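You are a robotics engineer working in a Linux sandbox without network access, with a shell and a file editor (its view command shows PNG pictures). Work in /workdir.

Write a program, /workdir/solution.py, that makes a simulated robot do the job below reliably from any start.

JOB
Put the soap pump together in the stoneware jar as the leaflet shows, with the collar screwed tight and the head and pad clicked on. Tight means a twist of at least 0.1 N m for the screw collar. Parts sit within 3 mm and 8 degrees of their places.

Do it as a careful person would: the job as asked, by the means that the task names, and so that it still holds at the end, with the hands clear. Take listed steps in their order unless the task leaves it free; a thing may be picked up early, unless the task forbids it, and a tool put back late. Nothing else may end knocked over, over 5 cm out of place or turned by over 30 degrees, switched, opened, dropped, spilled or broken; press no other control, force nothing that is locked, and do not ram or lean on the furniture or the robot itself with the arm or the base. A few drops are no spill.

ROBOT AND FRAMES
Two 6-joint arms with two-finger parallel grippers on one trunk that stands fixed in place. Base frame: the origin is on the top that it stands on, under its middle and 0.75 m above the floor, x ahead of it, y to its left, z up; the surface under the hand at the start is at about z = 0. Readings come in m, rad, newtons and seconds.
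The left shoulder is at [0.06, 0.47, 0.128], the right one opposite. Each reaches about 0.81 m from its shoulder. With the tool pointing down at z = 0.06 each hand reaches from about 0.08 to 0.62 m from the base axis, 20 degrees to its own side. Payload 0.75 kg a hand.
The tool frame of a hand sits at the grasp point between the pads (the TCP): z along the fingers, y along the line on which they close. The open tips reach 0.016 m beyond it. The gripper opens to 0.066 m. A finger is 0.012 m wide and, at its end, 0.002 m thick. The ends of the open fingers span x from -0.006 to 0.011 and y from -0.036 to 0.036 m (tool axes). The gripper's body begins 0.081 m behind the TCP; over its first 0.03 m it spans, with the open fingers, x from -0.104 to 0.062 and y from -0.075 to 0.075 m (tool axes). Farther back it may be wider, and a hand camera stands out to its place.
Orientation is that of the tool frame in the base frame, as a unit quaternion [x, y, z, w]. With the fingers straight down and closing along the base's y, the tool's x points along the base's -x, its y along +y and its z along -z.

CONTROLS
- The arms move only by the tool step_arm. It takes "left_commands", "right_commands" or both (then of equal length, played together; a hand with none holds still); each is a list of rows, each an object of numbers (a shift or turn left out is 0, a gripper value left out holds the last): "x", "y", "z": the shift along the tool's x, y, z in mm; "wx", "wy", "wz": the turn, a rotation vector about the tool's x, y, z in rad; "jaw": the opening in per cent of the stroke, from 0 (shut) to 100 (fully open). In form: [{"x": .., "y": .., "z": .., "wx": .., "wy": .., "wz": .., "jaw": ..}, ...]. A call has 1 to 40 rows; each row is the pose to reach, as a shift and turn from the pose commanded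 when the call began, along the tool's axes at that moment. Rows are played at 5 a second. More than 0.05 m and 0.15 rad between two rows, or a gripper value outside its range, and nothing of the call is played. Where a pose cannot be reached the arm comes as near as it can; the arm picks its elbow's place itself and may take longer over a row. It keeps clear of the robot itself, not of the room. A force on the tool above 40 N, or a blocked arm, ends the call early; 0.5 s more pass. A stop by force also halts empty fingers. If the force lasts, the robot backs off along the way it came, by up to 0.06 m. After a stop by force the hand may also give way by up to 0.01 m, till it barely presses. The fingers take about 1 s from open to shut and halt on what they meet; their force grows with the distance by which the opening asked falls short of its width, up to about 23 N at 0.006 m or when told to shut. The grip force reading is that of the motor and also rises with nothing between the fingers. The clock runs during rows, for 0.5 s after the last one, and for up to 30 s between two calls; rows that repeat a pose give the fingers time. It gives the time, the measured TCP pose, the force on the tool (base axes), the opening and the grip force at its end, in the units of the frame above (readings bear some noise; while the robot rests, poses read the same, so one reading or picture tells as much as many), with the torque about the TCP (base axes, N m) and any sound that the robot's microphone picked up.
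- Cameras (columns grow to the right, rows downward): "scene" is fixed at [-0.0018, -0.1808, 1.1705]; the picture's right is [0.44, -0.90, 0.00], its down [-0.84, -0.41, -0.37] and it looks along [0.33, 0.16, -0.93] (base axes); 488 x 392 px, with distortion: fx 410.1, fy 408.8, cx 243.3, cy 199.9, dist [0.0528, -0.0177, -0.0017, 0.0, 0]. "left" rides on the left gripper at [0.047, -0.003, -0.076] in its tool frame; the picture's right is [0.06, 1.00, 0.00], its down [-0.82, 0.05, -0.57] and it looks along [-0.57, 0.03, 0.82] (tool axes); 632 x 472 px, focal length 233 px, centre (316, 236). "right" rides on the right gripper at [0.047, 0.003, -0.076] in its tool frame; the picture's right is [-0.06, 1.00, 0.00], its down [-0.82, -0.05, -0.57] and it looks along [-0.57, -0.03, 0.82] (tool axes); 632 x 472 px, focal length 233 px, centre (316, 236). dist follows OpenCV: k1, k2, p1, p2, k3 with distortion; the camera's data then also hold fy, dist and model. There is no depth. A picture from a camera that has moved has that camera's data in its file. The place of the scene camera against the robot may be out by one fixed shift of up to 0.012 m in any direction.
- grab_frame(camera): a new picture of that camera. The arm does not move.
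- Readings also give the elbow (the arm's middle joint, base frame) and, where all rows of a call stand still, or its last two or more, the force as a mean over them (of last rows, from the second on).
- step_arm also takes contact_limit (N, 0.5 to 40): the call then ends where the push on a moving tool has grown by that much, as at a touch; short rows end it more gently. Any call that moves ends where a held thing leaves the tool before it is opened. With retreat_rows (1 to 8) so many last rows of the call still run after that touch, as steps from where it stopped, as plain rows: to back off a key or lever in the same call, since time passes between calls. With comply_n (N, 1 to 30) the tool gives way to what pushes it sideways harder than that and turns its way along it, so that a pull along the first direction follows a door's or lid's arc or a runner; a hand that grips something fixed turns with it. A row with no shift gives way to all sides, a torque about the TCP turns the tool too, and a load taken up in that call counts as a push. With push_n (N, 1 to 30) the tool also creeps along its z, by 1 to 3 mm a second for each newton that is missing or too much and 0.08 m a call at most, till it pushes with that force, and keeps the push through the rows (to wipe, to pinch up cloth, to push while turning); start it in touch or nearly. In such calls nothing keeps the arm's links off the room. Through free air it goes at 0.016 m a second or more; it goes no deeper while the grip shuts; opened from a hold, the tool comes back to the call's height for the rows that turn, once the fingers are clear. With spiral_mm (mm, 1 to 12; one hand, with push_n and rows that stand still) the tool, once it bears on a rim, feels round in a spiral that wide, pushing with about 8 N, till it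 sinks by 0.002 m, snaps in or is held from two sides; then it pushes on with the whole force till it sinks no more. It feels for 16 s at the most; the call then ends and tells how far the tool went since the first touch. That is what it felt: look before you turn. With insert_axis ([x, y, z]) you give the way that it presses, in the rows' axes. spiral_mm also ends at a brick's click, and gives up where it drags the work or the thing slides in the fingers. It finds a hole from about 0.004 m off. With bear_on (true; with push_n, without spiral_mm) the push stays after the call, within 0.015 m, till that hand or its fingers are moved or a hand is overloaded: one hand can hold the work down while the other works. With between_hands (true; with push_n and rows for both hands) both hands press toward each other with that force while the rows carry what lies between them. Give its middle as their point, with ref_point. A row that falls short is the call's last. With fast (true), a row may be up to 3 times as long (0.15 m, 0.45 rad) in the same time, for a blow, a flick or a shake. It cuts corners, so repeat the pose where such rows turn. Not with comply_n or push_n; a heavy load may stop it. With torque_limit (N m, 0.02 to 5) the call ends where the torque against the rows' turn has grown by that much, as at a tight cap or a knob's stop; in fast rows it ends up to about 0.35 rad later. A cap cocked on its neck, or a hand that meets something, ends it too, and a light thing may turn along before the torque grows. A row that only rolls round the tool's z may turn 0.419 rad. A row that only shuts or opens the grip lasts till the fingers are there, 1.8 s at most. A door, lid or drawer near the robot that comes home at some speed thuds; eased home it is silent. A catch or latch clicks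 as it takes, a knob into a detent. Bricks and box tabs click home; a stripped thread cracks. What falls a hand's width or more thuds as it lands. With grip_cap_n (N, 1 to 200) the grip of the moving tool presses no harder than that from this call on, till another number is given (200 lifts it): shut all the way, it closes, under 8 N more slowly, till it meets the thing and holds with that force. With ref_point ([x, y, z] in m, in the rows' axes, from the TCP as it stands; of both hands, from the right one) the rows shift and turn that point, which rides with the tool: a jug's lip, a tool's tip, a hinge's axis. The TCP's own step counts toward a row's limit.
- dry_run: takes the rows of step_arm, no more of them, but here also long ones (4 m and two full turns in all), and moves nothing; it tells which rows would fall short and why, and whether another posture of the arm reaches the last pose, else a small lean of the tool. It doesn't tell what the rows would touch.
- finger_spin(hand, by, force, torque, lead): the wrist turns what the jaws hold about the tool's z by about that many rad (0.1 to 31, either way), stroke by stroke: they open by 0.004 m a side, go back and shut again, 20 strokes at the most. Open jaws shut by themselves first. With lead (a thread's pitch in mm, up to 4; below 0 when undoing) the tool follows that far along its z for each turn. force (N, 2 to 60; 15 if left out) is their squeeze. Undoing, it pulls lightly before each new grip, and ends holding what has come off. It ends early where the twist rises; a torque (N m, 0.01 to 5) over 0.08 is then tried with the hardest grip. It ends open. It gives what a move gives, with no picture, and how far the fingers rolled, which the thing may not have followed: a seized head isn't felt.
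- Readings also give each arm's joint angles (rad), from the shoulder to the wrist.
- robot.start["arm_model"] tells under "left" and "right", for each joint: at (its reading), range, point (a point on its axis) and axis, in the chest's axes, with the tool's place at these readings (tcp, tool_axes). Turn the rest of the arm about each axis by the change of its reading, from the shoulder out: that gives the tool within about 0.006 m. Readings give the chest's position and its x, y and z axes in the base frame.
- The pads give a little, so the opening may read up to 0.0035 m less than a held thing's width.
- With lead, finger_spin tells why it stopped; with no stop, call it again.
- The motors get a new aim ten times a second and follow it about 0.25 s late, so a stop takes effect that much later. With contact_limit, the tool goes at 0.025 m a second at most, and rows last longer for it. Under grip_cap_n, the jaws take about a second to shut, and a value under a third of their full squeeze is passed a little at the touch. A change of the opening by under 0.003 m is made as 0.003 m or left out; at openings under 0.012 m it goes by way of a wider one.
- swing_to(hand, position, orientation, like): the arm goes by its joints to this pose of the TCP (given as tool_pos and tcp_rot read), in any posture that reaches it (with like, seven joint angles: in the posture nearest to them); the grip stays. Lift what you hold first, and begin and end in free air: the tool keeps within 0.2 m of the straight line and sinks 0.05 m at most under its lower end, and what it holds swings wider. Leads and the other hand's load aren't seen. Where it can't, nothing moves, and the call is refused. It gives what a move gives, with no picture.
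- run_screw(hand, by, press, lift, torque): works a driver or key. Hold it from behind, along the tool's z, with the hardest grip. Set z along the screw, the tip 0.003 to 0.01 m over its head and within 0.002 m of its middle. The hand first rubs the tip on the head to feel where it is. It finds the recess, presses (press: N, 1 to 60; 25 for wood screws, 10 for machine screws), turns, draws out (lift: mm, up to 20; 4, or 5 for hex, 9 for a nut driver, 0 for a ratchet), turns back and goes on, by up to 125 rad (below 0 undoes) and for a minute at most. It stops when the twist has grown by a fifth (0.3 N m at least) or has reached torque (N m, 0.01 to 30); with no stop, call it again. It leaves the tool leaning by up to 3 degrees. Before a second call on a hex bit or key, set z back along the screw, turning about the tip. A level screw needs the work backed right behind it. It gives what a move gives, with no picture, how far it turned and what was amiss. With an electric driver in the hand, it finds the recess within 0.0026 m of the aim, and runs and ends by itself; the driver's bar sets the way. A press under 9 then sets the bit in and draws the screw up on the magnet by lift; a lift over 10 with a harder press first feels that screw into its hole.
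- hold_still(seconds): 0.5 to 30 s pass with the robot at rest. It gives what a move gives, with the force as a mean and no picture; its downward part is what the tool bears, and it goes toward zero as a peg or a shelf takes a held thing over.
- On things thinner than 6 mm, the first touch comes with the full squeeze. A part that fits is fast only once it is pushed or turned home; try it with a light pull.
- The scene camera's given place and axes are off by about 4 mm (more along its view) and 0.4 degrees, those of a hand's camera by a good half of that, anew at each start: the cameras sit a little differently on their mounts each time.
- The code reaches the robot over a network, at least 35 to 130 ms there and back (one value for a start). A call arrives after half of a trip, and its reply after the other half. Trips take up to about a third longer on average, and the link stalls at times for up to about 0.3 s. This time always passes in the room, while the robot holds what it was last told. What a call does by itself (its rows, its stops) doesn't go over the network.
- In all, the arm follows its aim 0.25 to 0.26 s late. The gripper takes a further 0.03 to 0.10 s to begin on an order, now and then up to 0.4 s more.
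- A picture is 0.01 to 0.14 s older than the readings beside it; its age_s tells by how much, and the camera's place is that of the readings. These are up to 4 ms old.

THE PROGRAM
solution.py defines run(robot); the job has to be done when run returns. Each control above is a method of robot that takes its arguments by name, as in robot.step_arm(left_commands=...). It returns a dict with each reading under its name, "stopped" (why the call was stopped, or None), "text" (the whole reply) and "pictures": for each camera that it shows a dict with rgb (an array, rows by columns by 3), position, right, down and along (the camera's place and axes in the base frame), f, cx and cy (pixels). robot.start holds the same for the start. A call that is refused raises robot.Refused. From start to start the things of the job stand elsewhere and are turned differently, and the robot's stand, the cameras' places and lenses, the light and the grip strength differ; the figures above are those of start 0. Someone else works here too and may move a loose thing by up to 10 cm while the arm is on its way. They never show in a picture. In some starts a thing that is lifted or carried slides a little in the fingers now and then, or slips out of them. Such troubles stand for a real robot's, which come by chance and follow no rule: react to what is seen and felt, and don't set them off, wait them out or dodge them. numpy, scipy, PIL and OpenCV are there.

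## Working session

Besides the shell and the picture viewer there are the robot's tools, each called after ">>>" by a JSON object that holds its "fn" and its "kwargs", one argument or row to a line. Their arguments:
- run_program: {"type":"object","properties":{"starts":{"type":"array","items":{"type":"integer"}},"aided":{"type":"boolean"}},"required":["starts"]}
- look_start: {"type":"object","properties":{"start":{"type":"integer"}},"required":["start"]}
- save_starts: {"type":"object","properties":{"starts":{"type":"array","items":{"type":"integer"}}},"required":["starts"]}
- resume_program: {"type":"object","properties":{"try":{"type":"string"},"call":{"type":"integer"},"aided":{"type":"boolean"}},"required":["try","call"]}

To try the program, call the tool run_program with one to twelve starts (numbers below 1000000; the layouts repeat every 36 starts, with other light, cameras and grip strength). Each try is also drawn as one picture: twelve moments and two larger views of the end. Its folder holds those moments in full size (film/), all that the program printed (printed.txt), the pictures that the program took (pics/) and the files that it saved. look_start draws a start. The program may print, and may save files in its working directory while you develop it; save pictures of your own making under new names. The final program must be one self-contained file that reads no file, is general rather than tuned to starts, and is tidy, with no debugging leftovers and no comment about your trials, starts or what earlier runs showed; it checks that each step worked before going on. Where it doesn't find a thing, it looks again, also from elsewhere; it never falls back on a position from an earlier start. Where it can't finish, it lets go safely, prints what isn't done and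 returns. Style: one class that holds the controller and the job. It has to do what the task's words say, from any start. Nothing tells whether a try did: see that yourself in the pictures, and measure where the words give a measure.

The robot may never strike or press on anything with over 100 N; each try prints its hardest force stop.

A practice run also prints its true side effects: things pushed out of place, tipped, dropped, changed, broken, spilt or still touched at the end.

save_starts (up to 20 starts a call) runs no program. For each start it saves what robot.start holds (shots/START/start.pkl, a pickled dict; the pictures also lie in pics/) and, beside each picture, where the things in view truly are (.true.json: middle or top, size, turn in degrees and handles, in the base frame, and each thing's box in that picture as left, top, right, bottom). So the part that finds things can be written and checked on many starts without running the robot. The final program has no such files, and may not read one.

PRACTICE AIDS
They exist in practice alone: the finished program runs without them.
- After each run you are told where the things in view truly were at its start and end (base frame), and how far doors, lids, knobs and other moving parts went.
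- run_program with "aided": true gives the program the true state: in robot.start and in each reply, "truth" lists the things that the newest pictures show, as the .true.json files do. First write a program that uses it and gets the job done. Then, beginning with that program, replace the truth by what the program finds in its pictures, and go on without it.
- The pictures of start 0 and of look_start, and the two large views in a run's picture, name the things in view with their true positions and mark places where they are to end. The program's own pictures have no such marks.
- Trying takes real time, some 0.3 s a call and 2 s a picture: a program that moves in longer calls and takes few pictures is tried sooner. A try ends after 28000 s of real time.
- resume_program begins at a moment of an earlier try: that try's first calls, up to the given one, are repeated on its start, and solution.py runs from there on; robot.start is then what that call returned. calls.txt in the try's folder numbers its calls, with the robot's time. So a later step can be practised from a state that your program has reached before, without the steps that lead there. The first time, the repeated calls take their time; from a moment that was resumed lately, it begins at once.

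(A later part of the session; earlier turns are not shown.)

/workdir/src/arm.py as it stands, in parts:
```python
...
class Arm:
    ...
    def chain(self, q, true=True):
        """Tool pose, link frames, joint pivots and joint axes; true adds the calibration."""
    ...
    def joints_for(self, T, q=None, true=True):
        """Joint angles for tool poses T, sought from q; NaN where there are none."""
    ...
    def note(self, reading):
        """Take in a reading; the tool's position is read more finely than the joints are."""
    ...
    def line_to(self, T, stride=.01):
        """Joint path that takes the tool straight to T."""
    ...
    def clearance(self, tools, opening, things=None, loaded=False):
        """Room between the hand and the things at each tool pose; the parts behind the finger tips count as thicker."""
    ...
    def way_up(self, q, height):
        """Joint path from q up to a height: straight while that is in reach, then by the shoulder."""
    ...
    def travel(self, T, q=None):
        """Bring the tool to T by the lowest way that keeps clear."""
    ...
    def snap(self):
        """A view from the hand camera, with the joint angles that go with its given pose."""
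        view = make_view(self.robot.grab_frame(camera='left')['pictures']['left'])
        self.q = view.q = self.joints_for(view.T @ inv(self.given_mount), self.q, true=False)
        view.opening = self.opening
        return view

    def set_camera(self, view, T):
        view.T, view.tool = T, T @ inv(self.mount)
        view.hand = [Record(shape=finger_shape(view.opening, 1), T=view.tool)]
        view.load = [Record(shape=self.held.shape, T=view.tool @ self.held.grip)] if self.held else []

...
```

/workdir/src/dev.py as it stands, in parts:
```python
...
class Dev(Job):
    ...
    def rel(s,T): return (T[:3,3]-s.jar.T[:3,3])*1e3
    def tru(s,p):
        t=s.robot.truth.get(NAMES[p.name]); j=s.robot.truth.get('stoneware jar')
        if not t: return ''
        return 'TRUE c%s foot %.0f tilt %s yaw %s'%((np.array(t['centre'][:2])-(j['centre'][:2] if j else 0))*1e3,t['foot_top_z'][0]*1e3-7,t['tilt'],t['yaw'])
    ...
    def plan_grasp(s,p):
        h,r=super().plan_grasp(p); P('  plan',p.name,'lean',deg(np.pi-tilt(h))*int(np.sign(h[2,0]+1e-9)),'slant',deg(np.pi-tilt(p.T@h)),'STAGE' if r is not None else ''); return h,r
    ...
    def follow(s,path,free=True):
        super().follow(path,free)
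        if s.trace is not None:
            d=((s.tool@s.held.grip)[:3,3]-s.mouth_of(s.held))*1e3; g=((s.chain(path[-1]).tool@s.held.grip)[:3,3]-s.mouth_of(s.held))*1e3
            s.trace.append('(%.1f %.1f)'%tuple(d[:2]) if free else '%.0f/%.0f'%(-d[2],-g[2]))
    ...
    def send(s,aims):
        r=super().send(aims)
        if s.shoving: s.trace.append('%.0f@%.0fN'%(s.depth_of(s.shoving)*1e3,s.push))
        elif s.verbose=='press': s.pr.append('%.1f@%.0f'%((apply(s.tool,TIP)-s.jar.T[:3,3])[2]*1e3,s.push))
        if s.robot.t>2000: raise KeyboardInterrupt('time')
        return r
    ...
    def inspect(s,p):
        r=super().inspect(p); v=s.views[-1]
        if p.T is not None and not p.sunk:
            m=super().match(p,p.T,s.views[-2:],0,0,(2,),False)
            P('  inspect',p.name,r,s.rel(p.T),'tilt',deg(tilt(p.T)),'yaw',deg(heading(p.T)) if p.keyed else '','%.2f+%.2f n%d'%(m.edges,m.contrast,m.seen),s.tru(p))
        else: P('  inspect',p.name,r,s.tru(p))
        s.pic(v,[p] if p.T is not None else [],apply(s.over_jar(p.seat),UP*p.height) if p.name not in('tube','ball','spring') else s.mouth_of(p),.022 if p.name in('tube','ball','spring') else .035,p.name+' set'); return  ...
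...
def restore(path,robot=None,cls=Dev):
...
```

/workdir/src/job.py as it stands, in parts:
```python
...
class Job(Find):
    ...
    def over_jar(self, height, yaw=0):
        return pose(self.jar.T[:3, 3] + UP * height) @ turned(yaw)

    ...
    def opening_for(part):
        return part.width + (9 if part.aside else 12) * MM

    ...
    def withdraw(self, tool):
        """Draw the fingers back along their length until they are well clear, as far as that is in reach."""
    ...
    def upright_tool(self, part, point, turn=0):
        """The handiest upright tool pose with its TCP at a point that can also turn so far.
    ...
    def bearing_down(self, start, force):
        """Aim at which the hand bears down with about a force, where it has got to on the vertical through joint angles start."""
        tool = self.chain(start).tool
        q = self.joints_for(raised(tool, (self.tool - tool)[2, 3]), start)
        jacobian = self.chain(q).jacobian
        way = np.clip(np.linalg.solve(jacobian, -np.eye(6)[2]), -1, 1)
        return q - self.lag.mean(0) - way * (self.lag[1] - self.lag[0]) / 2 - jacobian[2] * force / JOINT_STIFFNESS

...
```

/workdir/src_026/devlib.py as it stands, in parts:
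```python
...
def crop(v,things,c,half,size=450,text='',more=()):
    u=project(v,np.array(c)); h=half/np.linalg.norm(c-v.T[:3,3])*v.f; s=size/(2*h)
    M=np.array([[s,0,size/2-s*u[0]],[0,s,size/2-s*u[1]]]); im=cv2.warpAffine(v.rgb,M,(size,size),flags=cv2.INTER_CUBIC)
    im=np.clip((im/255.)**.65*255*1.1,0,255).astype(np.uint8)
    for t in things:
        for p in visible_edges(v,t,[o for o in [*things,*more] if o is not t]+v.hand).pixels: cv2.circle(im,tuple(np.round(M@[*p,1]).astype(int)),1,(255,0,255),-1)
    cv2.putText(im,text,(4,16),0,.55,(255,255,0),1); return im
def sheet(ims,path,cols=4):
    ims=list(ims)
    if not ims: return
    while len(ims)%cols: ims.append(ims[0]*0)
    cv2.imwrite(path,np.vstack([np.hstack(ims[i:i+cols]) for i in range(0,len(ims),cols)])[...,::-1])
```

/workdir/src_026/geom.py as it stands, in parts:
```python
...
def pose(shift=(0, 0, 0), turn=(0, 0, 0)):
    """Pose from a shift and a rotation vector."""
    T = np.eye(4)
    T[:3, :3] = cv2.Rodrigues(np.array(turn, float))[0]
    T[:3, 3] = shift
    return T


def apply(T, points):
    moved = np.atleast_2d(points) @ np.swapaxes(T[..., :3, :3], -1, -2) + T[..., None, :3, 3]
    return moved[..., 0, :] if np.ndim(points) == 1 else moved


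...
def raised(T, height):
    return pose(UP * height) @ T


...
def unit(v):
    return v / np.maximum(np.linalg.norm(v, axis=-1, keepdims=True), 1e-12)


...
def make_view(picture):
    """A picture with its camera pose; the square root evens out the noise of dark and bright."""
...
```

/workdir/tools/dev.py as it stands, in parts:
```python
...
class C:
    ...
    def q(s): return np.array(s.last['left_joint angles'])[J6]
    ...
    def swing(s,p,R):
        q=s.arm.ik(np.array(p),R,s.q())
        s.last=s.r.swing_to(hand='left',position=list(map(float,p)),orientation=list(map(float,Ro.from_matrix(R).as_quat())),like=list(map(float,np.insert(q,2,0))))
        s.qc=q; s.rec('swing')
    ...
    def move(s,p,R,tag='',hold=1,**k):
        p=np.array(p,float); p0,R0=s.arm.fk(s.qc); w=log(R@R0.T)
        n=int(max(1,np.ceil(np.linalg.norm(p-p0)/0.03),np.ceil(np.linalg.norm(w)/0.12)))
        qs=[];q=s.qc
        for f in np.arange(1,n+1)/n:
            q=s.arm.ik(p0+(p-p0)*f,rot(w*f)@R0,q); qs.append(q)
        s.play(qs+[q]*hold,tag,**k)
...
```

```bash
cd /workdir && export OMP_NUM_THREADS=1 OPENBLAS_NUM_THREADS=1 && cat tools/layouts.py | head -60; cat > /tmp/t2.py <<'E'
import sys; sys.path.insert(0,'/workdir/src')
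from dev import *
s=restore('/workdir/runs/031_start50/ck_trouble469.pkl'); p=s.parts['head']
h,r=s.plan_grasp(p); T=p.T@h@HOVER; q=s.joints_for(T); print(s.q.round(2).tolist(),q.round(2).tolist(),s.rel(T),s.rel(s.tool),s.opening,s.jaw)
print(s.rel(p.T),p.T[:3,:3].round(2).tolist())
for height in np.r_[0,.11:.32:.04]:
    up, down = s.way_up(s.q, height), s.way_up(q, height)[::-1]
    across = np.linspace(up[-1], down[0], int(np.abs(down[0] - up[-1]).sum() / .07) + 2)
    for o in (s.opening,s.opening_for(p)):
        room = s.clearance(s.chain(np.array([*up, *across, *down])).tool, o, loaded=True)*1e3
        print(height,o,room[:len(up)].min().round(),room[len(up):-len(down)].min().round(),room[-len(down):].round())
E
python /tmp/t2.py
```

```text
import sys,pickle,json,time; sys.path.insert(0,'/workdir/src')
from job import *
from devlib import *
def layout(i,side=1):
    st=pickle.load(open(f'/workdir/shots/{i}/start.pkl','rb')); s=Job(Record(start=st)); T={}
    for c in ('scene','left','right'):
        for t in json.load(open(f'/workdir/shots/{i}/pics/000_{c}.true.json'))['things']: T[t['name']]=t
    b=np.r_[np.array(T['pump barrel']['centre'][:2])-[.075,.16],0] if 'pump barrel' in T else np.r_[np.array(T['piston']['centre'][:2])+[.095,.165],0]
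    s.board=Record(name='board',shape=BOARD,T=pose(b)); s.jar=Record(name='jar',shape=JAR,T=pose(b+[.02,0,.007]),height=.118); s.front=np.pi
    for n,p in s.parts.items():
        if NAMES[n] not in T: continue
        t=T[NAMES[n]]; c=np.array(t['centre']); a=np.radians(t['yaw']); tl=np.radians(t['tilt'])
        if n=='ball': R=np.eye(4)
        elif n=='head': R=turned(a-np.pi/2)@turned(side*np.pi/2,0)
        elif tl>1.2: R=turned(a)@turned(np.pi/2,0)
        else:
            d=(c-b)[:2]; k=(np.abs(d)-BOARD_HALF).argmax(); out=np.eye(3)[k]*np.sign(d[k]); R=pose(turn=np.cross(UP,out)*tl)@turned(a-np.pi/2)
        p.T=s.laid(p,R,c)
        if n in('barrel','tube','seal') or tl>.1 and n!='head': p.T=pose(c)@R@pose(-p.middle)
    return s
  plan head lean 45 slant 48 
[0.71, -0.15, 1.85, 0.09, 1.22, -0.34] [0.42, 0.6, 1.56, 1.02, 1.0, -1.56] [138.5 -89.2  37.8] [ -5.7   8.9 192.4] 0.066 54.545454545454554
[ 132.5 -127.     5. ] [[-1.0, 0.06, -0.06], [-0.06, 0.03, 1.0], [0.07, 1.0, -0.03]]
0.0 0.066 19.0 -8.0 [-0.]
0.0 0.036000000000000004 10.0 -8.0 [-0.]
0.11 0.066 19.0 6.0 [22. 11.  4.  0. -0.]
0.11 0.036000000000000004 10.0 6.0 [22. 11.  4.  0. -0.]
0.15 0.066 19.0 16.0 [36. 29. 22. 11.  4.  0. -0.]
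0.15 0.036000000000000004 10.0 8.0 [36. 29. 22. 11.  4.  0. -0.]
0.19 0.066 19.0 18.0 [49. 36. 36. 29. 22. 11.  4.  0. -0.]
0.19 0.036000000000000004 10.0 8.0 [49. 36. 36. 29. 22. 11.  4.  0. -0.]
0.22999999999999998 0.066 19.0 40.0 [76. 62. 49. 36. 36. 29. 22. 11.  4.  0. -0.]
0.22999999999999998 0.036000000000000004 10.0 42.0 [76. 62. 49. 36. 36. 29. 22. 11.  4.  0. -0.]
0.26999999999999996 0.066 19.0 79.0 [100.  88.  76.  62.  49.  36.  36.  29.  22.  11.   4.   0.  -0.]
0.26999999999999996 0.036000000000000004 10.0 82.0 [100.  91.  76.  62.  49.  36.  36.  29.  22.  11.   4.   0.  -0.]
0.30999999999999994 0.066 19.0 120.0 [130. 120. 100.  88.  76.  62.  49.  36.  36.  29.  22.  11.   4.   0.  -0.]
0.30999999999999994 0.036000000000000004 10.0 123.0 [128. 116. 100.  91.  76.  62.  49.  36.  36.  29.  22.  11.   4.   0.  -0.]
```

```bash
cd /workdir && grep -n "('seal'" src_026/parts.py src_old/*.py | head; for r in 025_start1 025_start29 026_start12 026_start5 027_start39 027_start58 031_start36; do echo "--- $r"; sed -n '/^>> seal/,/^>> tube/p' runs/$r/log.txt | grep -v "^==\|confirm\|plan\|grasp gap\|in hand\|mouth" | sed 's/  */ /g' | cut -c1-200; done
```

```text
src_026/parts.py:42:    ('seal',   'orange', (11.2,), 6,    'jar',    110, 4,   .6,  (28, 11.8), 22),
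--- 025_start1
>> seal call 17 t=56 real 93
 led (-0.3 -1.5) (-0.4 -0.2) (-0.7 1.2) (1.4 0.6) (0.5 0.3) (-0.9 1.0) 2/4 3/5 4/8
 inspect seal True [ 0.4 -0.5 114.7] tilt 1 yaw 0.61+0.60 n422 TRUE c[0. 0.] foot 114 tilt 1 yaw -97.0
 press seal call 43
 tip [ 0.3 -0.2 135.1] F [ 0.1 -1.3 3.4] tz -0.06 q5 -1.06 gap 30.1
 tip [ -0. 0.6 123.4] F [ 2.6 -0.5 2.6] tz -0.03 q5 -1.06 gap 30.1
 tip [ 0.1 0.7 119.5] F [-1.7 3.1 6.6] tz -0.05 q5 -1.05 gap 30.1
 tip [ 0.5 0.6 119.4] F [ 2.7 -0.3 18.9] tz -0.07 q5 -1.05 gap 30.1
 tip [ 0.9 0.1 138.9] F [ 0. -0.3 -3.3] tz 0.05 q5 -1.05 gap 30.1
 inspect seal True [ 0. -0.1 114.6] tilt 1 yaw 0.55+0.56 n470 TRUE c[0. 0.] foot 114 tilt 0 yaw -97.0
 press seal call 52
 tip [ -0.4 -0.5 134.8] F [0.3 1.1 1.6] tz -0.07 q5 -2.63 gap 30.1
 tip [ -0.4 -0.7 127.6] F [ 3.6 -1.8 10.8] tz -0.05 q5 -2.63 gap 29.8
 tip [ -0.5 -0.6 127.6] F [ 3.2 -2.3 13. ] tz -0.02 q5 -2.63 gap 29.8
 tip [ -1.3 -0.2 124.2] F [ 0. -0.1 12.5] tz -0.10 q5 -2.63 gap 29.8
 tip [ -1.2 -0.2 123.3] F [-0.1 -0.2 19.4] tz -0.03 q5 -2.63 gap 29.8
 tip [ 0.6 -0.2 145.9] F [ 1.2 -1.3 -1.6] tz 0.08 q5 -2.63 gap 30.1
 inspect seal True [ -0.7 0.4 110.5] tilt 2 yaw 0.61+0.55 n429 TRUE c[0. 0.] foot 110 tilt 0 yaw -96.0
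>> barrel call 62 t=187 real 262
 led (-0.2 -0.4) (0.5 -0.1) 3/4 10/9 15/14 16/19 16/24 (1.1 0.1) (-0.1 0.5) 16/19 16/24 (0.8 -0.1) (0.4 -0.0) 16/19 16/24 (0.2 -0.2) (-0.5 0.8) 17/19 25/24 30/29 35/34 39/39 44/44 49/49 54/54 56/56
 inspect barrel True [-0.6 -0. 62.2] tilt 1 yaw 0.64+0.53 n268 TRUE c[0. 1.] foot 62 tilt 1 yaw -144.0
 press barrel call 101
 tip [ -0.1 1.1 136.3] F [ 0. -0.4 1.7] tz 0.00 q5 -1.05 gap 26.9
 tip [ -0.1 0.7 127.7] F [-0.8 0.7 3.8] tz -0.02 q5 -1.06 gap 27.2
 tip [ -0.1 0.8 127.5] F [ 3.1 -1.2 17.3] tz -0.03 q5 -1.06 gap 27.2
 tip [ -0.1 0.8 127.4] F [ 1.6 -0.9 24.3] tz -0.02 q5 -1.06 gap 27.2
 tip [ -0.1 0.8 127.4] F [ 2.8 0. 33.6] tz -0.04 q5 -1.06 gap 27.2
 [109 step_arm] stopped in row 7 (left hand): the force on the tool passed its limit at 41 N (the readings are from after the stop); the commanded pose is now the measured one ['stopped in row 7 (left
 tip [ -0.1 0.7 127.6] F [ 1.4 -1.9 4.5] tz 0.01 q5 -1.06 gap 27.2
 tip [ 1. -0.4 158.1] F [ 0. -0.8 -3.4] tz 0.08 q5 -1.06 gap 26.9
 inspect barrel True [-0.2 -0.2 62.6] tilt 0 yaw 0.63+0.56 n253 TRUE c[0. 1.] foot 62 tilt 0 yaw -144.0
>> tube call 113 t=281 real 483
--- 025_start29
>> seal call 28 t=159 real 194
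 led (0.4 0.2) (-0.8 -0.1) (-0.9 0.0) (-0.3 -0.6) (-0.3 -0.3) 3/4 3/5 4/8
 inspect seal True [ 0.3 -0.3 114.7] tilt 3 yaw 0.65+0.57 n397 TRUE c[0. 0.] foot 113 tilt 2 yaw 22.0
 press seal call 53
 tip [ 0.3 0.7 133.5] F [-2.1 2.1 0.9] tz 0.06 q5 2.68 gap 30.0
 tip [ 0.2 0.3 127.5] F [ 1.5 -0.1 4.7] tz -0.02 q5 2.69 gap 29.9
 tip [ 0.4 0.2 126.3] F [ 1.1 -0.4 11.9] tz -0.07 q5 2.69 gap 30.0
 tip [ 0.1 0.2 123.1] F [ 2.1 0.1 12.7] tz -0.06 q5 2.69 gap 30.0
 tip [ 0. 0.2 122.7] F [ 0.1 0.8 20.8] tz -0.02 q5 2.68 gap 30.0
 tip [ 0.1 -0.5 141.8] F [-0.3 -0.3 -3.2] tz 0.04 q5 2.68 gap 30.0
 inspect seal True [ 0.1 -0. 110.6] tilt 1 yaw 0.65+0.51 n430 TRUE c[0. 0.] foot 110 tilt 0 yaw 22.0
>> barrel call 63 t=246 real 311
 led (-0.2 -0.6) (-0.3 -0.1) 5/4 9/9 13/14 19/19 24/24 29/29 34/34 39/39 44/44 49/49 54/54 56/56
 inspect barrel True [-0.3 -0.6 62.3] tilt 1 yaw 0.66+0.49 n262 TRUE c[0. 0.] foot 62 tilt 0 yaw -102.0
 press barrel call 90
 tip [ -1.3 0.3 136.5] F [-0.7 0. 1.7] tz -0.05 q5 -0.97 gap 27.0
 tip [ -0.1 0.9 127.3] F [ 1.2 0.1 10. ] tz -0.02 q5 -0.97 gap 26.9
 tip [ -0.1 0.7 127.2] F [-1.3 1.4 15.4] tz -0.05 q5 -0.96 gap 26.9
 tip [ -0.1 0.8 127.1] F [-1.8 1.9 24.5] tz 0.08 q5 -0.96 gap 26.9
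 tip [ -0.1 0.6 127. ] F [-1.1 2. 32.9] tz -0.08 q5 -0.96 gap 26.9
 tip [ -0.4 1. 146.7] F [ 0.5 -0.8 -3.1] tz 0.01 q5 -0.96 gap 27.0
 inspect barrel True [-0.1 -0.4 62.4] tilt 0 yaw 0.66+0.36 n249 TRUE c[0. 0.] foot 62 tilt 0 yaw -102.0
>> tube call 100 t=325 real 441
--- 026_start12
>> seal call 34 t=201 real 257
 led (-0.7 -0.3) (-0.2 -0.6) (-0.1 -0.3) 2/4 5/7
 inspect seal True [ -0.5 -0.5 114.3] tilt 2 yaw 0.74+0.57 n391 TRUE c[0. 0.] foot 113 tilt 1 yaw -87.0
 press seal call 54
 135.9@2 128.2@2 126.3@5 126.0@6 125.1@8 122.9@13 142.1@-4
 inspect seal True [ -0.3 0.1 110.9] tilt 1 yaw 0.71+0.53 n425 TRUE c[-1. 0.] foot 110 tilt 0 yaw -87.0
>> barrel call 64 t=273 real 373
 led (-0.2 1.1) (-0.1 0.8) 5/4 10/9 16/14 19/19 24/24 30/29 36/34 37/39 43/44 49/49 55/54
 inspect barrel True [-1.3 -0.4 62.4] tilt 1 yaw 0.77+0.47 n258 TRUE c[-1. 0.] foot 62 tilt 0 yaw -50.0
 press barrel call 91
 135.6@3 128.6@1 127.0@6 126.9@4 126.9@9 126.8@15 146.7@-4
 inspect barrel True [-0.1 -0.3 62.4] tilt 0 yaw 0.73+0.52 n250 TRUE c[-1. 0.] foot 62 tilt 0 yaw -50.0
>> tube call 101 t=347 real 520
--- 026_start5
>> seal call 15 t=43 real 77
 led (-0.4 -0.6) (-0.3 -0.9) (-0.2 -0.5) 1/4 2/7 2/10 (-0.3 0.3) 2/4 3/7
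 inspect seal True [ 0.6 0. 116. ] tilt 3 yaw 0.63+0.51 n427 TRUE c[ 0. -1.] foot 115 tilt 2 yaw -64.0
 press seal call 40
 138.2@2 130.0@2 128.1@3 125.8@1 124.6@7 122.9@13 141.4@-2
 inspect seal True [ 0.2 -0.1 113.2] tilt 1 yaw 0.57+0.54 n424 TRUE c[ 0. -1.] foot 113 tilt 0 yaw -64.0
 press seal call 50
 135.7@2 127.4@2 124.6@2 123.3@2 122.9@11 122.8@15 142.2@-3
 inspect seal True [ 0.2 -0.4 113.1] tilt 2 yaw 0.56+0.55 n419 TRUE c[ 0. -1.] foot 113 tilt 0 yaw -64.0
 press seal call 60
 134.3@2 127.0@2 125.5@0 122.5@1 122.2@12 121.5@16 140.1@-3
 inspect seal True [ 0.3 -0. 112.6] tilt 1 yaw 0.59+0.49 n420 TRUE c[ 0. -1.] foot 112 tilt 1 yaw -64.0
 press seal call 70
 134.1@2 126.7@2 122.7@1 122.2@4 117.6@3 115.3@16 135.3@-3
 inspect seal True [ 0.4 -0.3 112.1] tilt 1 yaw 0.54+0.51 n428 TRUE c[0. 0.] foot 112 tilt 0 yaw -64.0
>> barrel call 80 t=208 real 314
 led (-1.1 -0.2) (-1.3 0.4) 5/4 9/9 13/14 16/19 26/24 29/29 34/34 40/39 44/44 49/49 53/54 55/56
 inspect barrel True [ 0.8 0.4 64. ] tilt 1 yaw 0.52+0.51 n257 TRUE c[0. 1.] foot 63 tilt 2 yaw -122.0
 press barrel call 108
 138.3@2 131.0@3 128.5@1 126.2@1 123.5@9 123.5@16 142.1@-3
 inspect barrel True [ 0.1 -0.6 62.4] tilt 1 yaw 0.56+0.30 n228 TRUE c[0. 0.] foot 62 tilt 0 yaw -122.0
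>> tube call 118 t=284 real 451
--- 027_start39
>> seal call 21 t=104 real 126
 led (0.6 0.6) (-0.1 0.2) 1/4 1/7 (-0.3 -0.1) 1/4 1/7 (0.3 -0.9) 0/4 1/7 (-0.1 0.1) (0.5 0.9) 1/4 1/4 2/7 2/10 (-0.6 0.3) (-1.6 -0.2) 4/4
 inspect seal True [ -0.3 0.1 115.9] tilt 5 yaw 0.68+0.51 n403 TRUE c[ 0. -1.] foot 113 tilt 5 yaw -99.0
 press seal call 56
 137.7@2 129.4@2 128.0@5 125.5@4 122.9@7 122.1@18 139.6@-3
 inspect seal True [ 0.5 -1.7 110.4] tilt 3 yaw 0.44+0.44 n378 TRUE c[0. 0.] foot 109 tilt 11 yaw -102.0
>> barrel call 66 t=212 real 284
 led (0.3 -1.2) (0.6 -1.2) 4/4 10/9 15/14 16/19 24/24 30/29 34/34 40/39 44/44 49/49 54/54 55/56
 inspect barrel True [ 0.3 2.6 64.8] tilt 3 yaw 0.71+0.33 n257 TRUE c[1. 2.] foot 62 tilt 5 yaw -80.0
 press barrel call 95
 137.2@2 131.0@2 128.3@2 126.7@7 126.6@15 145.7@-3
 inspect barrel True [ 0.5 -0.1 62.6] tilt 0 yaw 0.76+0.38 n252 TRUE c[1. 0.] foot 62 tilt 0 yaw -80.0
>> tube call 104 t=288 real 415
--- 027_start58
>> seal call 28 t=118 real 143
 led (-1.3 0.6) (0.7 -0.5) (0.8 -0.6) (-0.4 0.3) 1/4 1/7 (-1.0 0.5) (-1.0 0.9) 1/4 2/7 2/10 (-0.4 -0.6) 1/4 1/7 (0.9 -1.7) (0.2 1.3) 2/4 2/4 2/7 2/10 (-1.4 0.6) (-1.8 -0.3) 3/4
 inspect seal True [ -0. -0.5 116.7] tilt 3 yaw 0.61+0.56 n403 TRUE c[0. 0.] foot 114 tilt 4 yaw 173.0
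 press seal call 66
 138.1@2 129.3@3 129.7@0 129.0@2 128.8@3 127.9@11 123.5@11 123.2@21 144.0@-4
 inspect seal True [ -0.4 -0. 110.1] tilt 1 yaw 0.59+0.54 n419 TRUE c[0. 1.] foot 110 tilt 0 yaw 173.0
>> barrel call 78 t=240 real 317
 led (0.1 -1.1) (0.7 -0.4) 4/4 9/9 14/14 18/19 23/24 29/29 34/34 39/39 45/44 49/49 54/54 56/56
 inspect barrel True [-0.6 -0.3 62.4] tilt 0 yaw 0.66+0.22 n262 TRUE c[-1. 0.] foot 62 tilt 0 yaw 179.0
 press barrel call 105
 137.5@3 128.8@3 127.2@2 127.1@10 127.1@13 147.2@-3
 inspect barrel True [-0.9 -0.1 62.5] tilt 1 yaw 0.66+0.40 n253 TRUE c[-1. 0.] foot 62 tilt 0 yaw 179.0
>> tube call 114 t=310 real 431
--- 031_start36
>> seal call 18 t=66 real 124
 led (-0.9 0.1) (-0.0 0.4) 1/4 3/7
 inspect seal True [ -0. -0.5 114.9] tilt 2 yaw 0.65+0.55 n390 TRUE c[0. 0.] foot 114 tilt 1 yaw -55.0
 press seal call 37
 136.1@2 128.0@2 127.6@4 127.0@5 125.9@14 123.4@14 142.2@-4
 inspect seal True [ -0.2 -0.1 111.2] tilt 0 yaw 0.68+0.46 n421 TRUE c[0. 0.] foot 110 tilt 0 yaw -56.0
>> barrel call 47 t=163 real 264
 led (0.2 0.3) (-1.1 -0.9) 6/4 10/9 14/14 19/19 24/24 28/29 34/34 40/39 44/44 50/49 54/54 55/56
 inspect barrel True [-0.3 -0.7 62.9] tilt 0 yaw 0.69+0.53 n254 TRUE c[-1. 0.] foot 62 tilt 0 yaw -102.0
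 press barrel call 75
 138.0@2 128.8@2 128.5@-1 130.7@-0 129.0@1 127.4@2 127.0@8 126.9@10 126.6@16 147.2@-3
 inspect barrel True [-1. -0.7 62.3] tilt 1 yaw 0.72+0.40 n245 TRUE c[-1. 0.] foot 62 tilt 0 yaw -102.0
>> tube call 88 t=241 real 429
```

```bash
cd /workdir && cat > solution.py <<'E'
def show(t,r): print(t,r['time'],r['left_tool_pos'],r['left_contact_force'],r['left_finger_gap'],r['stopped'])
def run(robot):
    show('start',robot.start)
    for i in range(3): show('still',robot.step_arm(left_commands=[{}]))
    for i in range(5): show('up',robot.step_arm(left_commands=[{'z':-5}]))
E
```

```text
(no output)
```

>>> {"fn": "resume_program", "kwargs": {
  "try": "031_start51",
  "call": 95,
  "aided": true
}}

```text
start 51: the program ran to its end; ended at 252 s after 8 calls; force stops 1, the hardest at 91 N; side effects: none; picture: runs/032_start51/film.png
truly, at the start (base frame, m): neck seal middle [0.215, 0.325, 0.013], turned -90.0 degrees; pump barrel middle [0.385, 0.33, 0.039], turned -90.0 degrees; dip tube middle [0.385, 0.27, 0.04], turned -90.0 degrees; valve ball middle [0.255, 0.112, 0.014], turned -73.0 degrees; pump spring middle [0.153, 0.308, 0.009], turned -92.0 degrees; piston middle [0.215, 0.005, 0.038], turned -90.0 degrees; guide ring middle [0.158, 0.256, 0.01], turned -73.0 degrees; lock sleeve middle [0.21, 0.254, 0.014], turned -66.0 degrees; screw collar middle [0.161, -0.015, 0.018], turned -1.0 degrees; spout head middle [0.415, 0.045, 0.016], turned 82.0 degrees; thumb pad middle [0.29, 0.325, 0.013], turned -90.0 degrees; blue spray button middle [0.411, 0.436, 0.124], slid to -0.0 (shut 0.0, open 0.005); white spray button middle [0.349, 0.446, 0.109], slid to -0.0 (shut 0.0, open 0.005); spray hood middle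 [0.349, 0.446, 0.106], turned -25.0 degrees; soap pump middle [0.512, 0.451, 0.163], slid to -0.0 (shut 0.0, open 0.011); spray top middle [0.411, 0.436, 0.061], turned 20.0 degrees
truly, at the end (base frame, m): pump barrel middle [0.33, 0.17, 0.101], turned -95.0 degrees; dip tube middle [0.385, 0.27, 0.04], turned -90.0 degrees; valve ball middle [0.255, 0.112, 0.014], turned -74.0 degrees; pump spring middle [0.153, 0.308, 0.009], turned -92.0 degrees; piston middle [0.215, 0.005, 0.038], turned -90.0 degrees; guide ring middle [0.158, 0.256, 0.01], turned -73.0 degrees; lock sleeve middle [0.21, 0.254, 0.014], turned -66.0 degrees; screw collar middle [0.161, -0.015, 0.018], turned -1.0 degrees; spout head middle [0.415, 0.045, 0.016], turned 82.0 degrees; thumb pad middle [0.29, 0.325, 0.013], turned -90.0 degrees; stoneware jar middle [0.33, 0.17, 0.066], turned -90.0 degrees; parts board middle [0.31, 0.17, 0.022], turned -90.0 degrees; bottle cap middle [0.34, -0.335, 0.081], turned -95.0 degrees; bottle cap middle [0.25, -0.33, 0.081], turned -85.0 degrees; blue spray button middle [0.411, 0.436, 0.124], slid to -0.0 (shut 0.0, open 0.005); white spray button middle [0.349, 0.446, 0.109], slid to -0.0 (shut 0.0, open 0.005)
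truly, parts that move: blue spray button slides from 0 (shut) to 5 (open) mm: -0 at the start, -0 to -0 on the way, -0 at the end; white spray button slides from 0 (shut) to 5 (open) mm: -0 at the start, -0 to -0 on the way, -0 at the end; soap pump slides from 0 (shut) to 11 (open) mm: -0 at the start, -0 to -0 on the way, -0 at the end
start 246.1 [0.3267, 0.1753, 0.1507] [-0.8, 0.6, 15.0] 0.0271 None
still 246.6 [0.3281, 0.169, 0.1538] [0.7, -0.1, -2.4] 0.0301 stopped in row 1 (left hand): the force on the tool passed its limit at 91 N (the readings are from after the stop); the commanded pose is now the measured one
still 247.4 [0.3282, 0.1688, 0.1544] [-0.2, -0.4, -2.9] 0.0301 None
still 248.2 [0.3282, 0.1687, 0.1546] [0.0, -0.3, -2.5] 0.0301 None
up 248.9 [0.3274, 0.1697, 0.1583] [0.1, -0.4, -2.9] 0.0301 None
up 249.7 [0.3281, 0.1687, 0.1632] [-0.2, -0.6, -2.7] 0.0301 None
up 250.5 [0.3285, 0.1688, 0.1685] [-0.2, -0.4, -2.6] 0.0301 None
up 251.2 [0.3281, 0.1696, 0.1737] [0.5, 0.1, -3.4] 0.0301 None
up 252.0 [0.3285, 0.1692, 0.1785] [-0.4, -0.7, -2.9] 0.0301 None
```

```bash
cd /workdir; sed -n 1,85p src/exp.py | grep -n -A12 "def watch\|def side" | head -50
```

```text
66:    def side(s,z,text,half=.04): s.rpic(np.r_[s.jar.T[:2,3],z]+s.roff,half,text)
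67-    roff=np.zeros(3)
68-    def park(s): s.right((.25,-.25,.22),(.3,.93,-.3))
69:    def watch(s):
70-        d=unit(np.r_[s.jar.T[:2,3]-[.06,-.47],0]); s.right(np.r_[s.jar.T[:2,3],.135]-d*.085,d+[0,0,-.3])
71-    def show(s):
72-        n=s.held.name; s.right((.27,-.09,.15),(.3,.93,-.05)); s.travel(pose((.28,-.025,.225),(0,0,-1.2))@pose(turn=(0,-.6,0))@TOOL_DOWN)
73-        s.rpic(apply(s.tool@s.held.grip,UP*(.025 if n=='piston' else .008))[0],.045,n); s.travel(pose((.28,.15,.22),(0,0,-1.2))@TOOL_DOWN)
74-    def put(s,entry,stops,watch=True):
75-        p=s.held; s.travel(s.over(entry+.012)); s.inhand('over'); s.move(s.over(entry+.003,1),within=.0005); s.where('aligned')
76-        if watch: s.watch(); s.side(entry,p.name+' aligned')
77-        for z in stops:
78-            s.follow(s.line_to(s.over(z,1),.003),learn=False); s.where('to %.0f'%(z*1e3))
79-        s.inhand('down')
80-        if watch: s.side(entry,p.name+' down')
81-        p.T=s.tool@p.grip; s.set_jaw(s.opening+(.006 if p.name=='seal' else .012)); s.held=None; s.move(raised(s.tool,.03))
```

```bash
cd /workdir && sed -n 50,66p src/exp.py; cat > solution.py <<'E'
import sys; sys.path.insert(0,'/workdir/src')
from dev import *
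def run(robot):
    s=restore('/workdir/runs/031_start50/ck_seal.pkl',robot); s.note(robot.start); s.aim=s.q.copy(); s.jaw=100.; s.swing(s.q); p=s.parts['seal']
    def right(pos,d):
        z=unit(np.array(d,float)); x=unit(UP-z*z[2]); R=np.c_[x,np.cross(z,x),z]
        robot.swing_to(hand='right',position=list(map(float,pos)),orientation=Rotation.from_matrix(R).as_quat().tolist())
    p.T=s.over_jar(p.seat+.004); s.inspect(p)
    tool=s.upright_tool(p,apply(p.T,UP*.0118))@pose(-TIP); s.jaw=27/66*100
    s.travel(raised(tool,.01)); s.move(raised(tool,2.5*MM),MM)
    right((.25,-.25,.22),(.3,.93,-.3)); d=unit(np.r_[s.jar.T[:2,3]-[.06,-.47],0]); right(np.r_[s.jar.T[:2,3],.135]-d*.075,d+[0,0,-.3])
    ims=[]
    def pics(t):
        v=s.snap(); s.set_camera(v,s.tool@s.mount); c=s.over_jar(.12)[:3,3]
        ims.append(crop(v,[],c,.035,390,t)); ims.append(crop(make_view(robot.grab_frame(camera='right')['pictures']['right']),[],c,.04,390,t))
    pics('above')
    s.follow(path:=s.line_to(tool),free=False)
    for force in (0,3,6.5,10,13):
        aim=s.bearing_down(path[-1],force); s.send(list(np.linspace(s.aim,aim,4)[1:])+[aim]*2)
        t='%s %.0fN'%((apply(s.tool,TIP)-s.jar.T[:3,3])*1e3,s.push); print(t,s.opening,s.tru(p)); pics(t)
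    sheet(ims,'a.png',4)
E
```

```text
    def rpic(s,c,half,text=''):
        v=make_view(s.robot.grab_frame(camera='right')['pictures']['right']); s.ims.append(crop(v,[],c,half,text=text)); return v
    def done(s):
        sheet(s.ims,'sheet.png'); s.ims=[]; pickle.dump((s.robot.log,s.views),open('log.pkl','wb'))

    def over(s,z,spin=None,xy=None):
        """tool pose that has the held part upright with its bottom at height z over the jar"""
        p=s.held; xy=s.jar.T[:2,3] if xy is None else xy
        if spin is None:
            sp=np.radians(np.arange(-180,180,10)); Ts=np.array([pose((*xy,z),(0,0,a))@inv(p.grip) for a in sp]); q=s.joints_for(Ts)
            s.spin=sp[np.where(s.comfort(q)>0,-abs(np.nan_to_num(q[:,5])-s.want)-abs(np.nan_to_num(q[:,3])),-99).argmax()]
        return pose((*xy,z),(0,0,s.spin))@inv(p.grip)
    want=0
    def where(s,tag=''):
        T=s.tool@s.held.grip; r=s.reading
        print('  ',tag,'part-jar',(T[:3,3]-[*s.jar.T[:2,3],0])*1e3,'axis',T[:2,2]*1e3,'gap %.1f'%(r['left_finger_gap']*1e3),'F',np.array(r['left_contact_force']),'lag',(s.q-s.aim)*1e3)
    def side(s,z,text,half=.04): s.rpic(np.r_[s.jar.T[:2,3],z]+s.roff,half,text)
```

>>> {"fn": "resume_program", "kwargs": {
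  "try": "031_start50",
  "call": 67,
  "aided": true
}}

```text
start 50: the program ran to its end; ended at 209 s after 26 calls; force stops 0; side effects: pump seal is still touched; picture: runs/033_start50/film.png
truly, at the start (base frame, m): neck seal middle [0.215, 0.375, 0.013], turned -90.0 degrees; pump barrel middle [0.385, 0.38, 0.039], turned -90.0 degrees; dip tube middle [0.385, 0.32, 0.04], turned -90.0 degrees; valve ball middle [0.165, 0.157, 0.007], turned -124.0 degrees; pump spring middle [0.353, 0.013, 0.014], turned 102.0 degrees; piston middle [0.215, 0.055, 0.038], turned -90.0 degrees; guide ring middle [0.248, 0.308, 0.017], turned -100.0 degrees; lock sleeve middle [0.168, 0.29, 0.011], turned -4.0 degrees; screw collar middle [0.27, 0.127, 0.021], turned -99.0 degrees; spout head middle [0.439, 0.109, 0.012], turned -178.0 degrees; thumb pad middle [0.29, 0.375, 0.013], turned -90.0 degrees; blue spray button middle [0.411, 0.486, 0.124], slid to -0.0 (shut 0.0, open 0.005); white spray button middle [0.349, 0.496, 0.109], slid to -0.0 (shut 0.0, open 0.005); spray hood middle [0.349, 0.496, 0.106], turned -25.0 degrees; spray top middle [0.411, 0.486, 0.061], turned 20.0 degrees; spray top middle [0.349, 0.496, 0.053], turned -25.0 degrees
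truly, at the end (base frame, m): neck seal middle [0.33, 0.22, 0.124], turned -143.0 degrees; pump barrel middle [0.385, 0.38, 0.039], turned -90.0 degrees; dip tube middle [0.385, 0.32, 0.04], turned -90.0 degrees; valve ball middle [0.165, 0.157, 0.007], turned -124.0 degrees; pump spring middle [0.353, 0.013, 0.014], turned 102.0 degrees; piston middle [0.215, 0.055, 0.038], turned -90.0 degrees; guide ring middle [0.248, 0.308, 0.017], turned -100.0 degrees; lock sleeve middle [0.168, 0.291, 0.011], turned -4.0 degrees; screw collar middle [0.27, 0.127, 0.021], turned -99.0 degrees; spout head middle [0.439, 0.109, 0.012], turned -177.0 degrees; thumb pad middle [0.29, 0.375, 0.013], turned -90.0 degrees; stoneware jar middle [0.331, 0.22, 0.066], turned -90.0 degrees; parts board middle [0.31, 0.22, 0.022], turned -90.0 degrees; dosing cup middle [0.445, -0.03, 0.024], turned -70.0 degrees; white spray button middle [0.349, 0.496, 0.109], slid to -0.0 (shut 0.0, open 0.005); blue spray button middle [0.411, 0.486, 0.124], slid to -0.0 (shut 0.0, open 0.005)
truly, parts that move: blue spray button slides from 0 (shut) to 5 (open) mm: -0 at the start, -0 to -0 on the way, -0 at the end; white spray button slides from 0 (shut) to 5 (open) mm: -0 at the start, -0 to -0 on the way, -0 at the end; soap pump slides from 0 (shut) to 11 (open) mm: -0 at the start, -0 to -0 on the way, -0 at the end
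[  1.   -0.7 127.9] 2N 0.0266 TRUE c[ 0. -1.] foot 113 tilt 3 yaw -141.0
[  0.6  -0.1 127.4] 4N 0.0264 TRUE c[0. 0.] foot 113 tilt 2 yaw -141.0
[ -1.5  -0.1 123.7] 4N 0.0268 TRUE c[-1.  0.] foot 108 tilt 12 yaw -143.0
[ -0.3   1.5 123.7] 19N 0.0296 TRUE c[-1.  0.] foot 109 tilt 5 yaw -143.0
[ -0.2   1.5 123.6] 21N 0.0298 TRUE c[-1.  0.] foot 109 tilt 5 yaw -143.0
```

View /workdir/runs/033_start50/a.png

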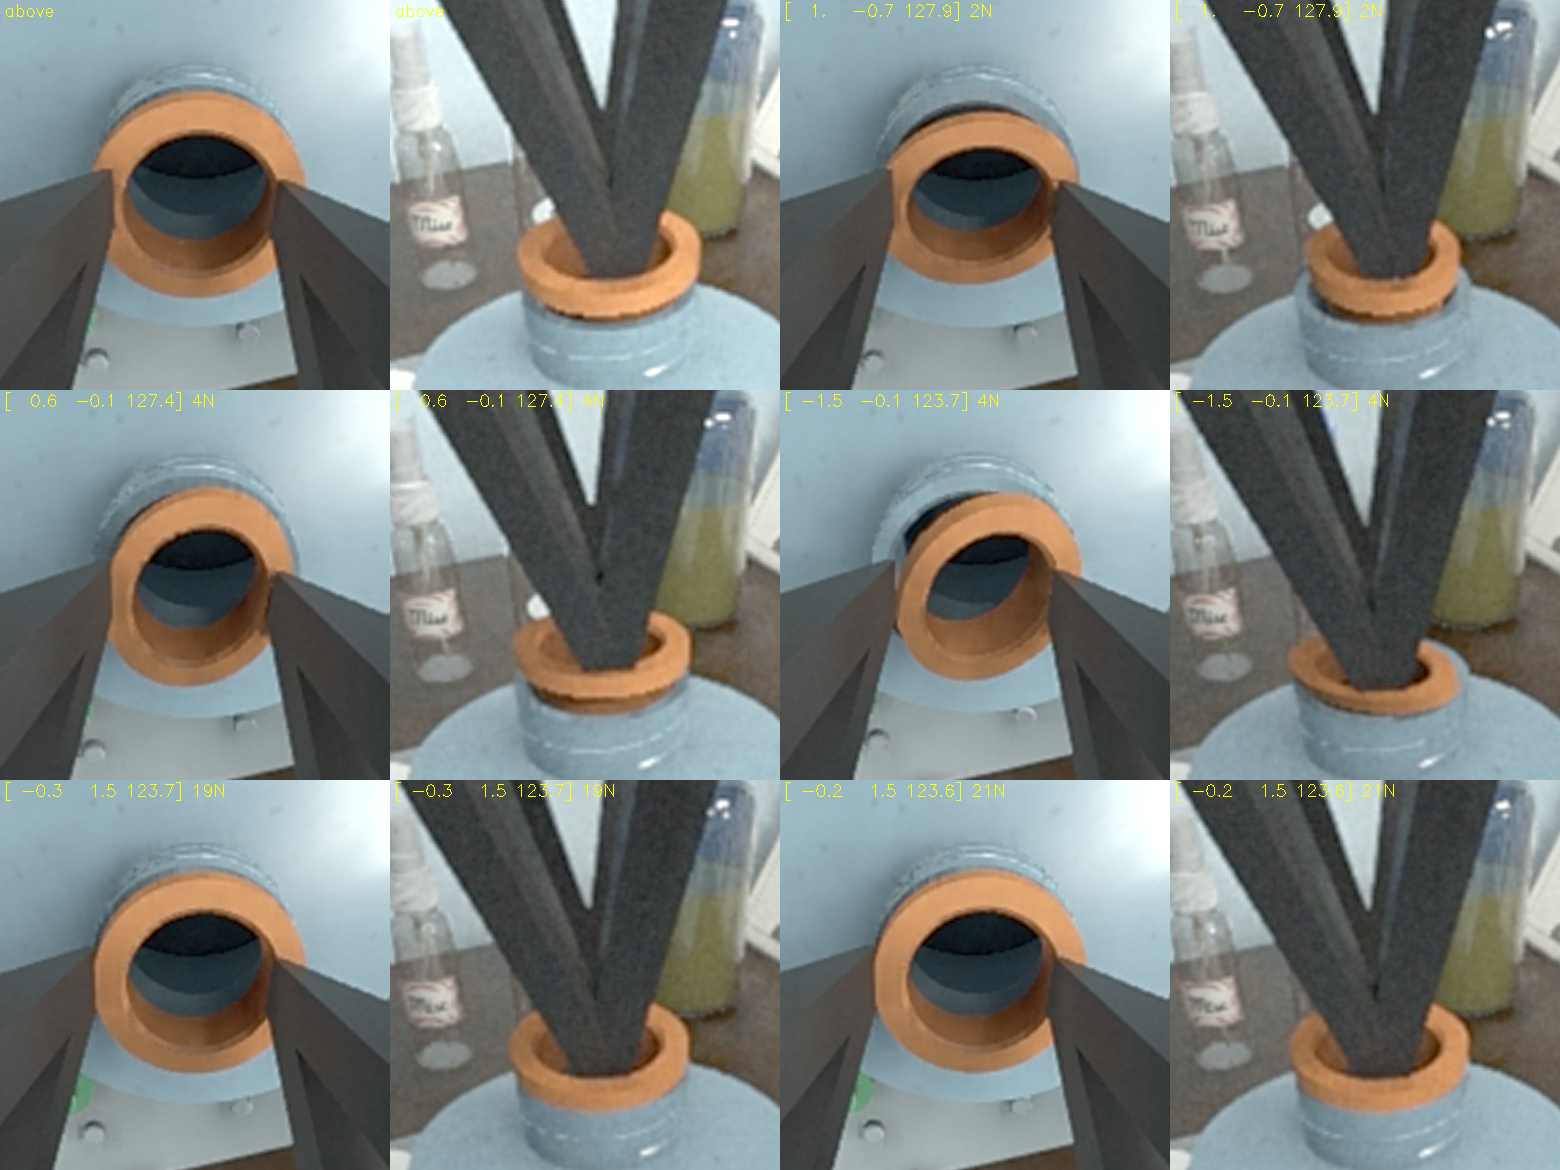

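```bash
cd /workdir && echo 0 > /tmp/cnt && cat > solution.py <<'E'
import sys; sys.path.insert(0,'/workdir/src')
from dev import *
def run(robot):
    k=int(open('/tmp/cnt').read()); open('/tmp/cnt','w').write(str(k+1))
    op,dy=[(23,0),(20,0),(23,1.2),(20,1.2),(23,-1.2),(20,-1.2),(17,0),(17,1.2)][k]
    s=restore('/workdir/runs/031_start50/ck_seal.pkl',robot); s.note(robot.start); s.aim=s.q.copy(); s.jaw=100.; s.swing(s.q); p=s.parts['seal']
    s.random=np.random.default_rng(k)
    p.T=s.over_jar(p.seat+.004); s.inspect(p)
    tool=s.upright_tool(p,apply(p.T,UP*.0118))@pose(-TIP)@pose((0,dy*MM,0)); s.jaw=op/66*100
    s.travel(raised(tool,.01)); s.move(raised(tool,2.5*MM),MM)
    ims=[]
    def pics(t):
        v=s.snap(); s.set_camera(v,s.tool@s.mount); c=s.over_jar(.12)[:3,3]
        ims.append(crop(v,[],c,.03,260,t))
    pics('%d %.1f'%(op,dy))
    s.follow(path:=s.line_to(tool),free=False); out=[]
    for force in (3,6.5,10,13):
        aim=s.bearing_down(path[-1],force); s.send(list(np.linspace(s.aim,aim,4)[1:])+[aim]*2)
        t='%s %.0fN'%((apply(s.tool,TIP)-s.jar.T[:3,3])*1e3,s.push); pics(t); print(t,s.opening,s.tru(p))
    s.withdraw(raised(tool,(s.tool-tool)[2,3])); pics('after'); print(op,dy,s.tru(p))
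    sheet(ims,'/workdir/view/s%d.png'%k,6)
E
```

```text
(no output)
```

>>> {"fn": "resume_program", "kwargs": {
  "try": "031_start50",
  "call": 67,
  "aided": true
}}

```text
start 50: the program ran to its end; ended at 207 s after 19 calls; force stops 0; side effects: none; picture: runs/034_start50/film.png
truly, at the start (base frame, m): neck seal middle [0.215, 0.375, 0.013], turned -90.0 degrees; pump barrel middle [0.385, 0.38, 0.039], turned -90.0 degrees; dip tube middle [0.385, 0.32, 0.04], turned -90.0 degrees; valve ball middle [0.165, 0.157, 0.007], turned -124.0 degrees; pump spring middle [0.353, 0.013, 0.014], turned 102.0 degrees; piston middle [0.215, 0.055, 0.038], turned -90.0 degrees; guide ring middle [0.248, 0.308, 0.017], turned -100.0 degrees; lock sleeve middle [0.168, 0.29, 0.011], turned -4.0 degrees; screw collar middle [0.27, 0.127, 0.021], turned -99.0 degrees; spout head middle [0.439, 0.109, 0.012], turned -178.0 degrees; thumb pad middle [0.29, 0.375, 0.013], turned -90.0 degrees; blue spray button middle [0.411, 0.486, 0.124], slid to -0.0 (shut 0.0, open 0.005); white spray button middle [0.349, 0.496, 0.109], slid to -0.0 (shut 0.0, open 0.005); spray hood middle [0.349, 0.496, 0.106], turned -25.0 degrees; spray top middle [0.411, 0.486, 0.061], turned 20.0 degrees; spray top middle [0.349, 0.496, 0.053], turned -25.0 degrees
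truly, at the end (base frame, m): neck seal middle [0.331, 0.219, 0.123], turned -141.0 degrees; pump barrel middle [0.385, 0.38, 0.039], turned -90.0 degrees; dip tube middle [0.385, 0.32, 0.04], turned -90.0 degrees; valve ball middle [0.165, 0.157, 0.007], turned -124.0 degrees; pump spring middle [0.353, 0.013, 0.014], turned 102.0 degrees; piston middle [0.215, 0.055, 0.038], turned -90.0 degrees; guide ring middle [0.248, 0.308, 0.017], turned -100.0 degrees; lock sleeve middle [0.168, 0.291, 0.011], turned -4.0 degrees; screw collar middle [0.27, 0.127, 0.021], turned -99.0 degrees; spout head middle [0.439, 0.109, 0.012], turned -177.0 degrees; thumb pad middle [0.29, 0.375, 0.013], turned -90.0 degrees; stoneware jar middle [0.331, 0.22, 0.066], turned -90.0 degrees; parts board middle [0.31, 0.22, 0.022], turned -90.0 degrees; blue spray button middle [0.411, 0.486, 0.124], slid to -0.0 (shut 0.0, open 0.005); white spray button middle [0.349, 0.496, 0.109], slid to -0.0 (shut 0.0, open 0.005); spray hood middle [0.349, 0.496, 0.106], turned -25.0 degrees
truly, parts that move: blue spray button slides from 0 (shut) to 5 (open) mm: -0 at the start, -0 to -0 on the way, -0 at the end; white spray button slides from 0 (shut) to 5 (open) mm: -0 at the start, -0 to -0 on the way, -0 at the end
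[ -0.   -1.  127.6] 6N 0.0228 TRUE c[ 0. -1.] foot 113 tilt 3 yaw -141.0
[ -0.6  -0.2 127. ] 11N 0.023 TRUE c[0. 0.] foot 113 tilt 1 yaw -141.0
[ -0.7  -0.3 124.6] 14N 0.023 TRUE c[ 0. -1.] foot 111 tilt 1 yaw -141.0
[ -0.6  -0.2 123.2] 20N 0.023 TRUE c[ 0. -1.] foot 110 tilt 0 yaw -141.0
23 0 TRUE c[ 0. -1.] foot 110 tilt 0 yaw -141.0
```

>>> {"fn": "resume_program", "kwargs": {
  "try": "031_start50",
  "call": 67,
  "aided": true
}}

```text
start 50: the program ran to its end; ended at 203 s after 18 calls; force stops 0; side effects: none; picture: runs/035_start50/film.png
truly, at the start (base frame, m): neck seal middle [0.215, 0.375, 0.013], turned -90.0 degrees; pump barrel middle [0.385, 0.38, 0.039], turned -90.0 degrees; dip tube middle [0.385, 0.32, 0.04], turned -90.0 degrees; valve ball middle [0.165, 0.157, 0.007], turned -124.0 degrees; pump spring middle [0.353, 0.013, 0.014], turned 102.0 degrees; piston middle [0.215, 0.055, 0.038], turned -90.0 degrees; guide ring middle [0.248, 0.308, 0.017], turned -100.0 degrees; lock sleeve middle [0.168, 0.29, 0.011], turned -4.0 degrees; screw collar middle [0.27, 0.127, 0.021], turned -99.0 degrees; spout head middle [0.439, 0.109, 0.012], turned -178.0 degrees; thumb pad middle [0.29, 0.375, 0.013], turned -90.0 degrees; blue spray button middle [0.411, 0.486, 0.124], slid to -0.0 (shut 0.0, open 0.005); white spray button middle [0.349, 0.496, 0.109], slid to -0.0 (shut 0.0, open 0.005); spray hood middle [0.349, 0.496, 0.106], turned -25.0 degrees; spray top middle [0.411, 0.486, 0.061], turned 20.0 degrees; spray top middle [0.349, 0.496, 0.053], turned -25.0 degrees
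truly, at the end (base frame, m): neck seal middle [0.331, 0.22, 0.123], turned -140.0 degrees; pump barrel middle [0.385, 0.38, 0.039], turned -90.0 degrees; dip tube middle [0.385, 0.32, 0.04], turned -90.0 degrees; valve ball middle [0.165, 0.157, 0.007], turned -124.0 degrees; pump spring middle [0.353, 0.013, 0.014], turned 102.0 degrees; piston middle [0.215, 0.055, 0.038], turned -90.0 degrees; guide ring middle [0.248, 0.308, 0.017], turned -100.0 degrees; lock sleeve middle [0.168, 0.291, 0.011], turned -4.0 degrees; screw collar middle [0.27, 0.127, 0.021], turned -99.0 degrees; spout head middle [0.439, 0.109, 0.012], turned -177.0 degrees; thumb pad middle [0.29, 0.375, 0.013], turned -90.0 degrees; stoneware jar middle [0.331, 0.22, 0.066], turned -90.0 degrees; parts board middle [0.31, 0.22, 0.022], turned -90.0 degrees; blue spray button middle [0.411, 0.486, 0.124], slid to -0.0 (shut 0.0, open 0.005); white spray button middle [0.349, 0.496, 0.109], slid to -0.0 (shut 0.0, open 0.005); spray hood middle [0.349, 0.496, 0.106], turned -25.0 degrees
truly, parts that move: blue spray button slides from 0 (shut) to 5 (open) mm: -0 at the start, -0 to -0 on the way, -0 at the end; white spray button slides from 0 (shut) to 5 (open) mm: -0 at the start, -0 to -0 on the way, -0 at the end
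[  0.5  -1.  128.1] 5N 0.0198 TRUE c[ 0. -1.] foot 113 tilt 3 yaw -141.0
[  0.3  -0.6 126.5] 10N 0.02 TRUE c[0. 0.] foot 113 tilt 0 yaw -141.0
[  0.2   0.7 123.4] 12N 0.0196 TRUE c[0. 0.] foot 109 tilt 6 yaw -141.0
[ -0.1   0.1 122.6] 21N 0.0198 TRUE c[0. 0.] foot 110 tilt 0 yaw -140.0
20 0 TRUE c[0. 0.] foot 110 tilt 0 yaw -140.0
```

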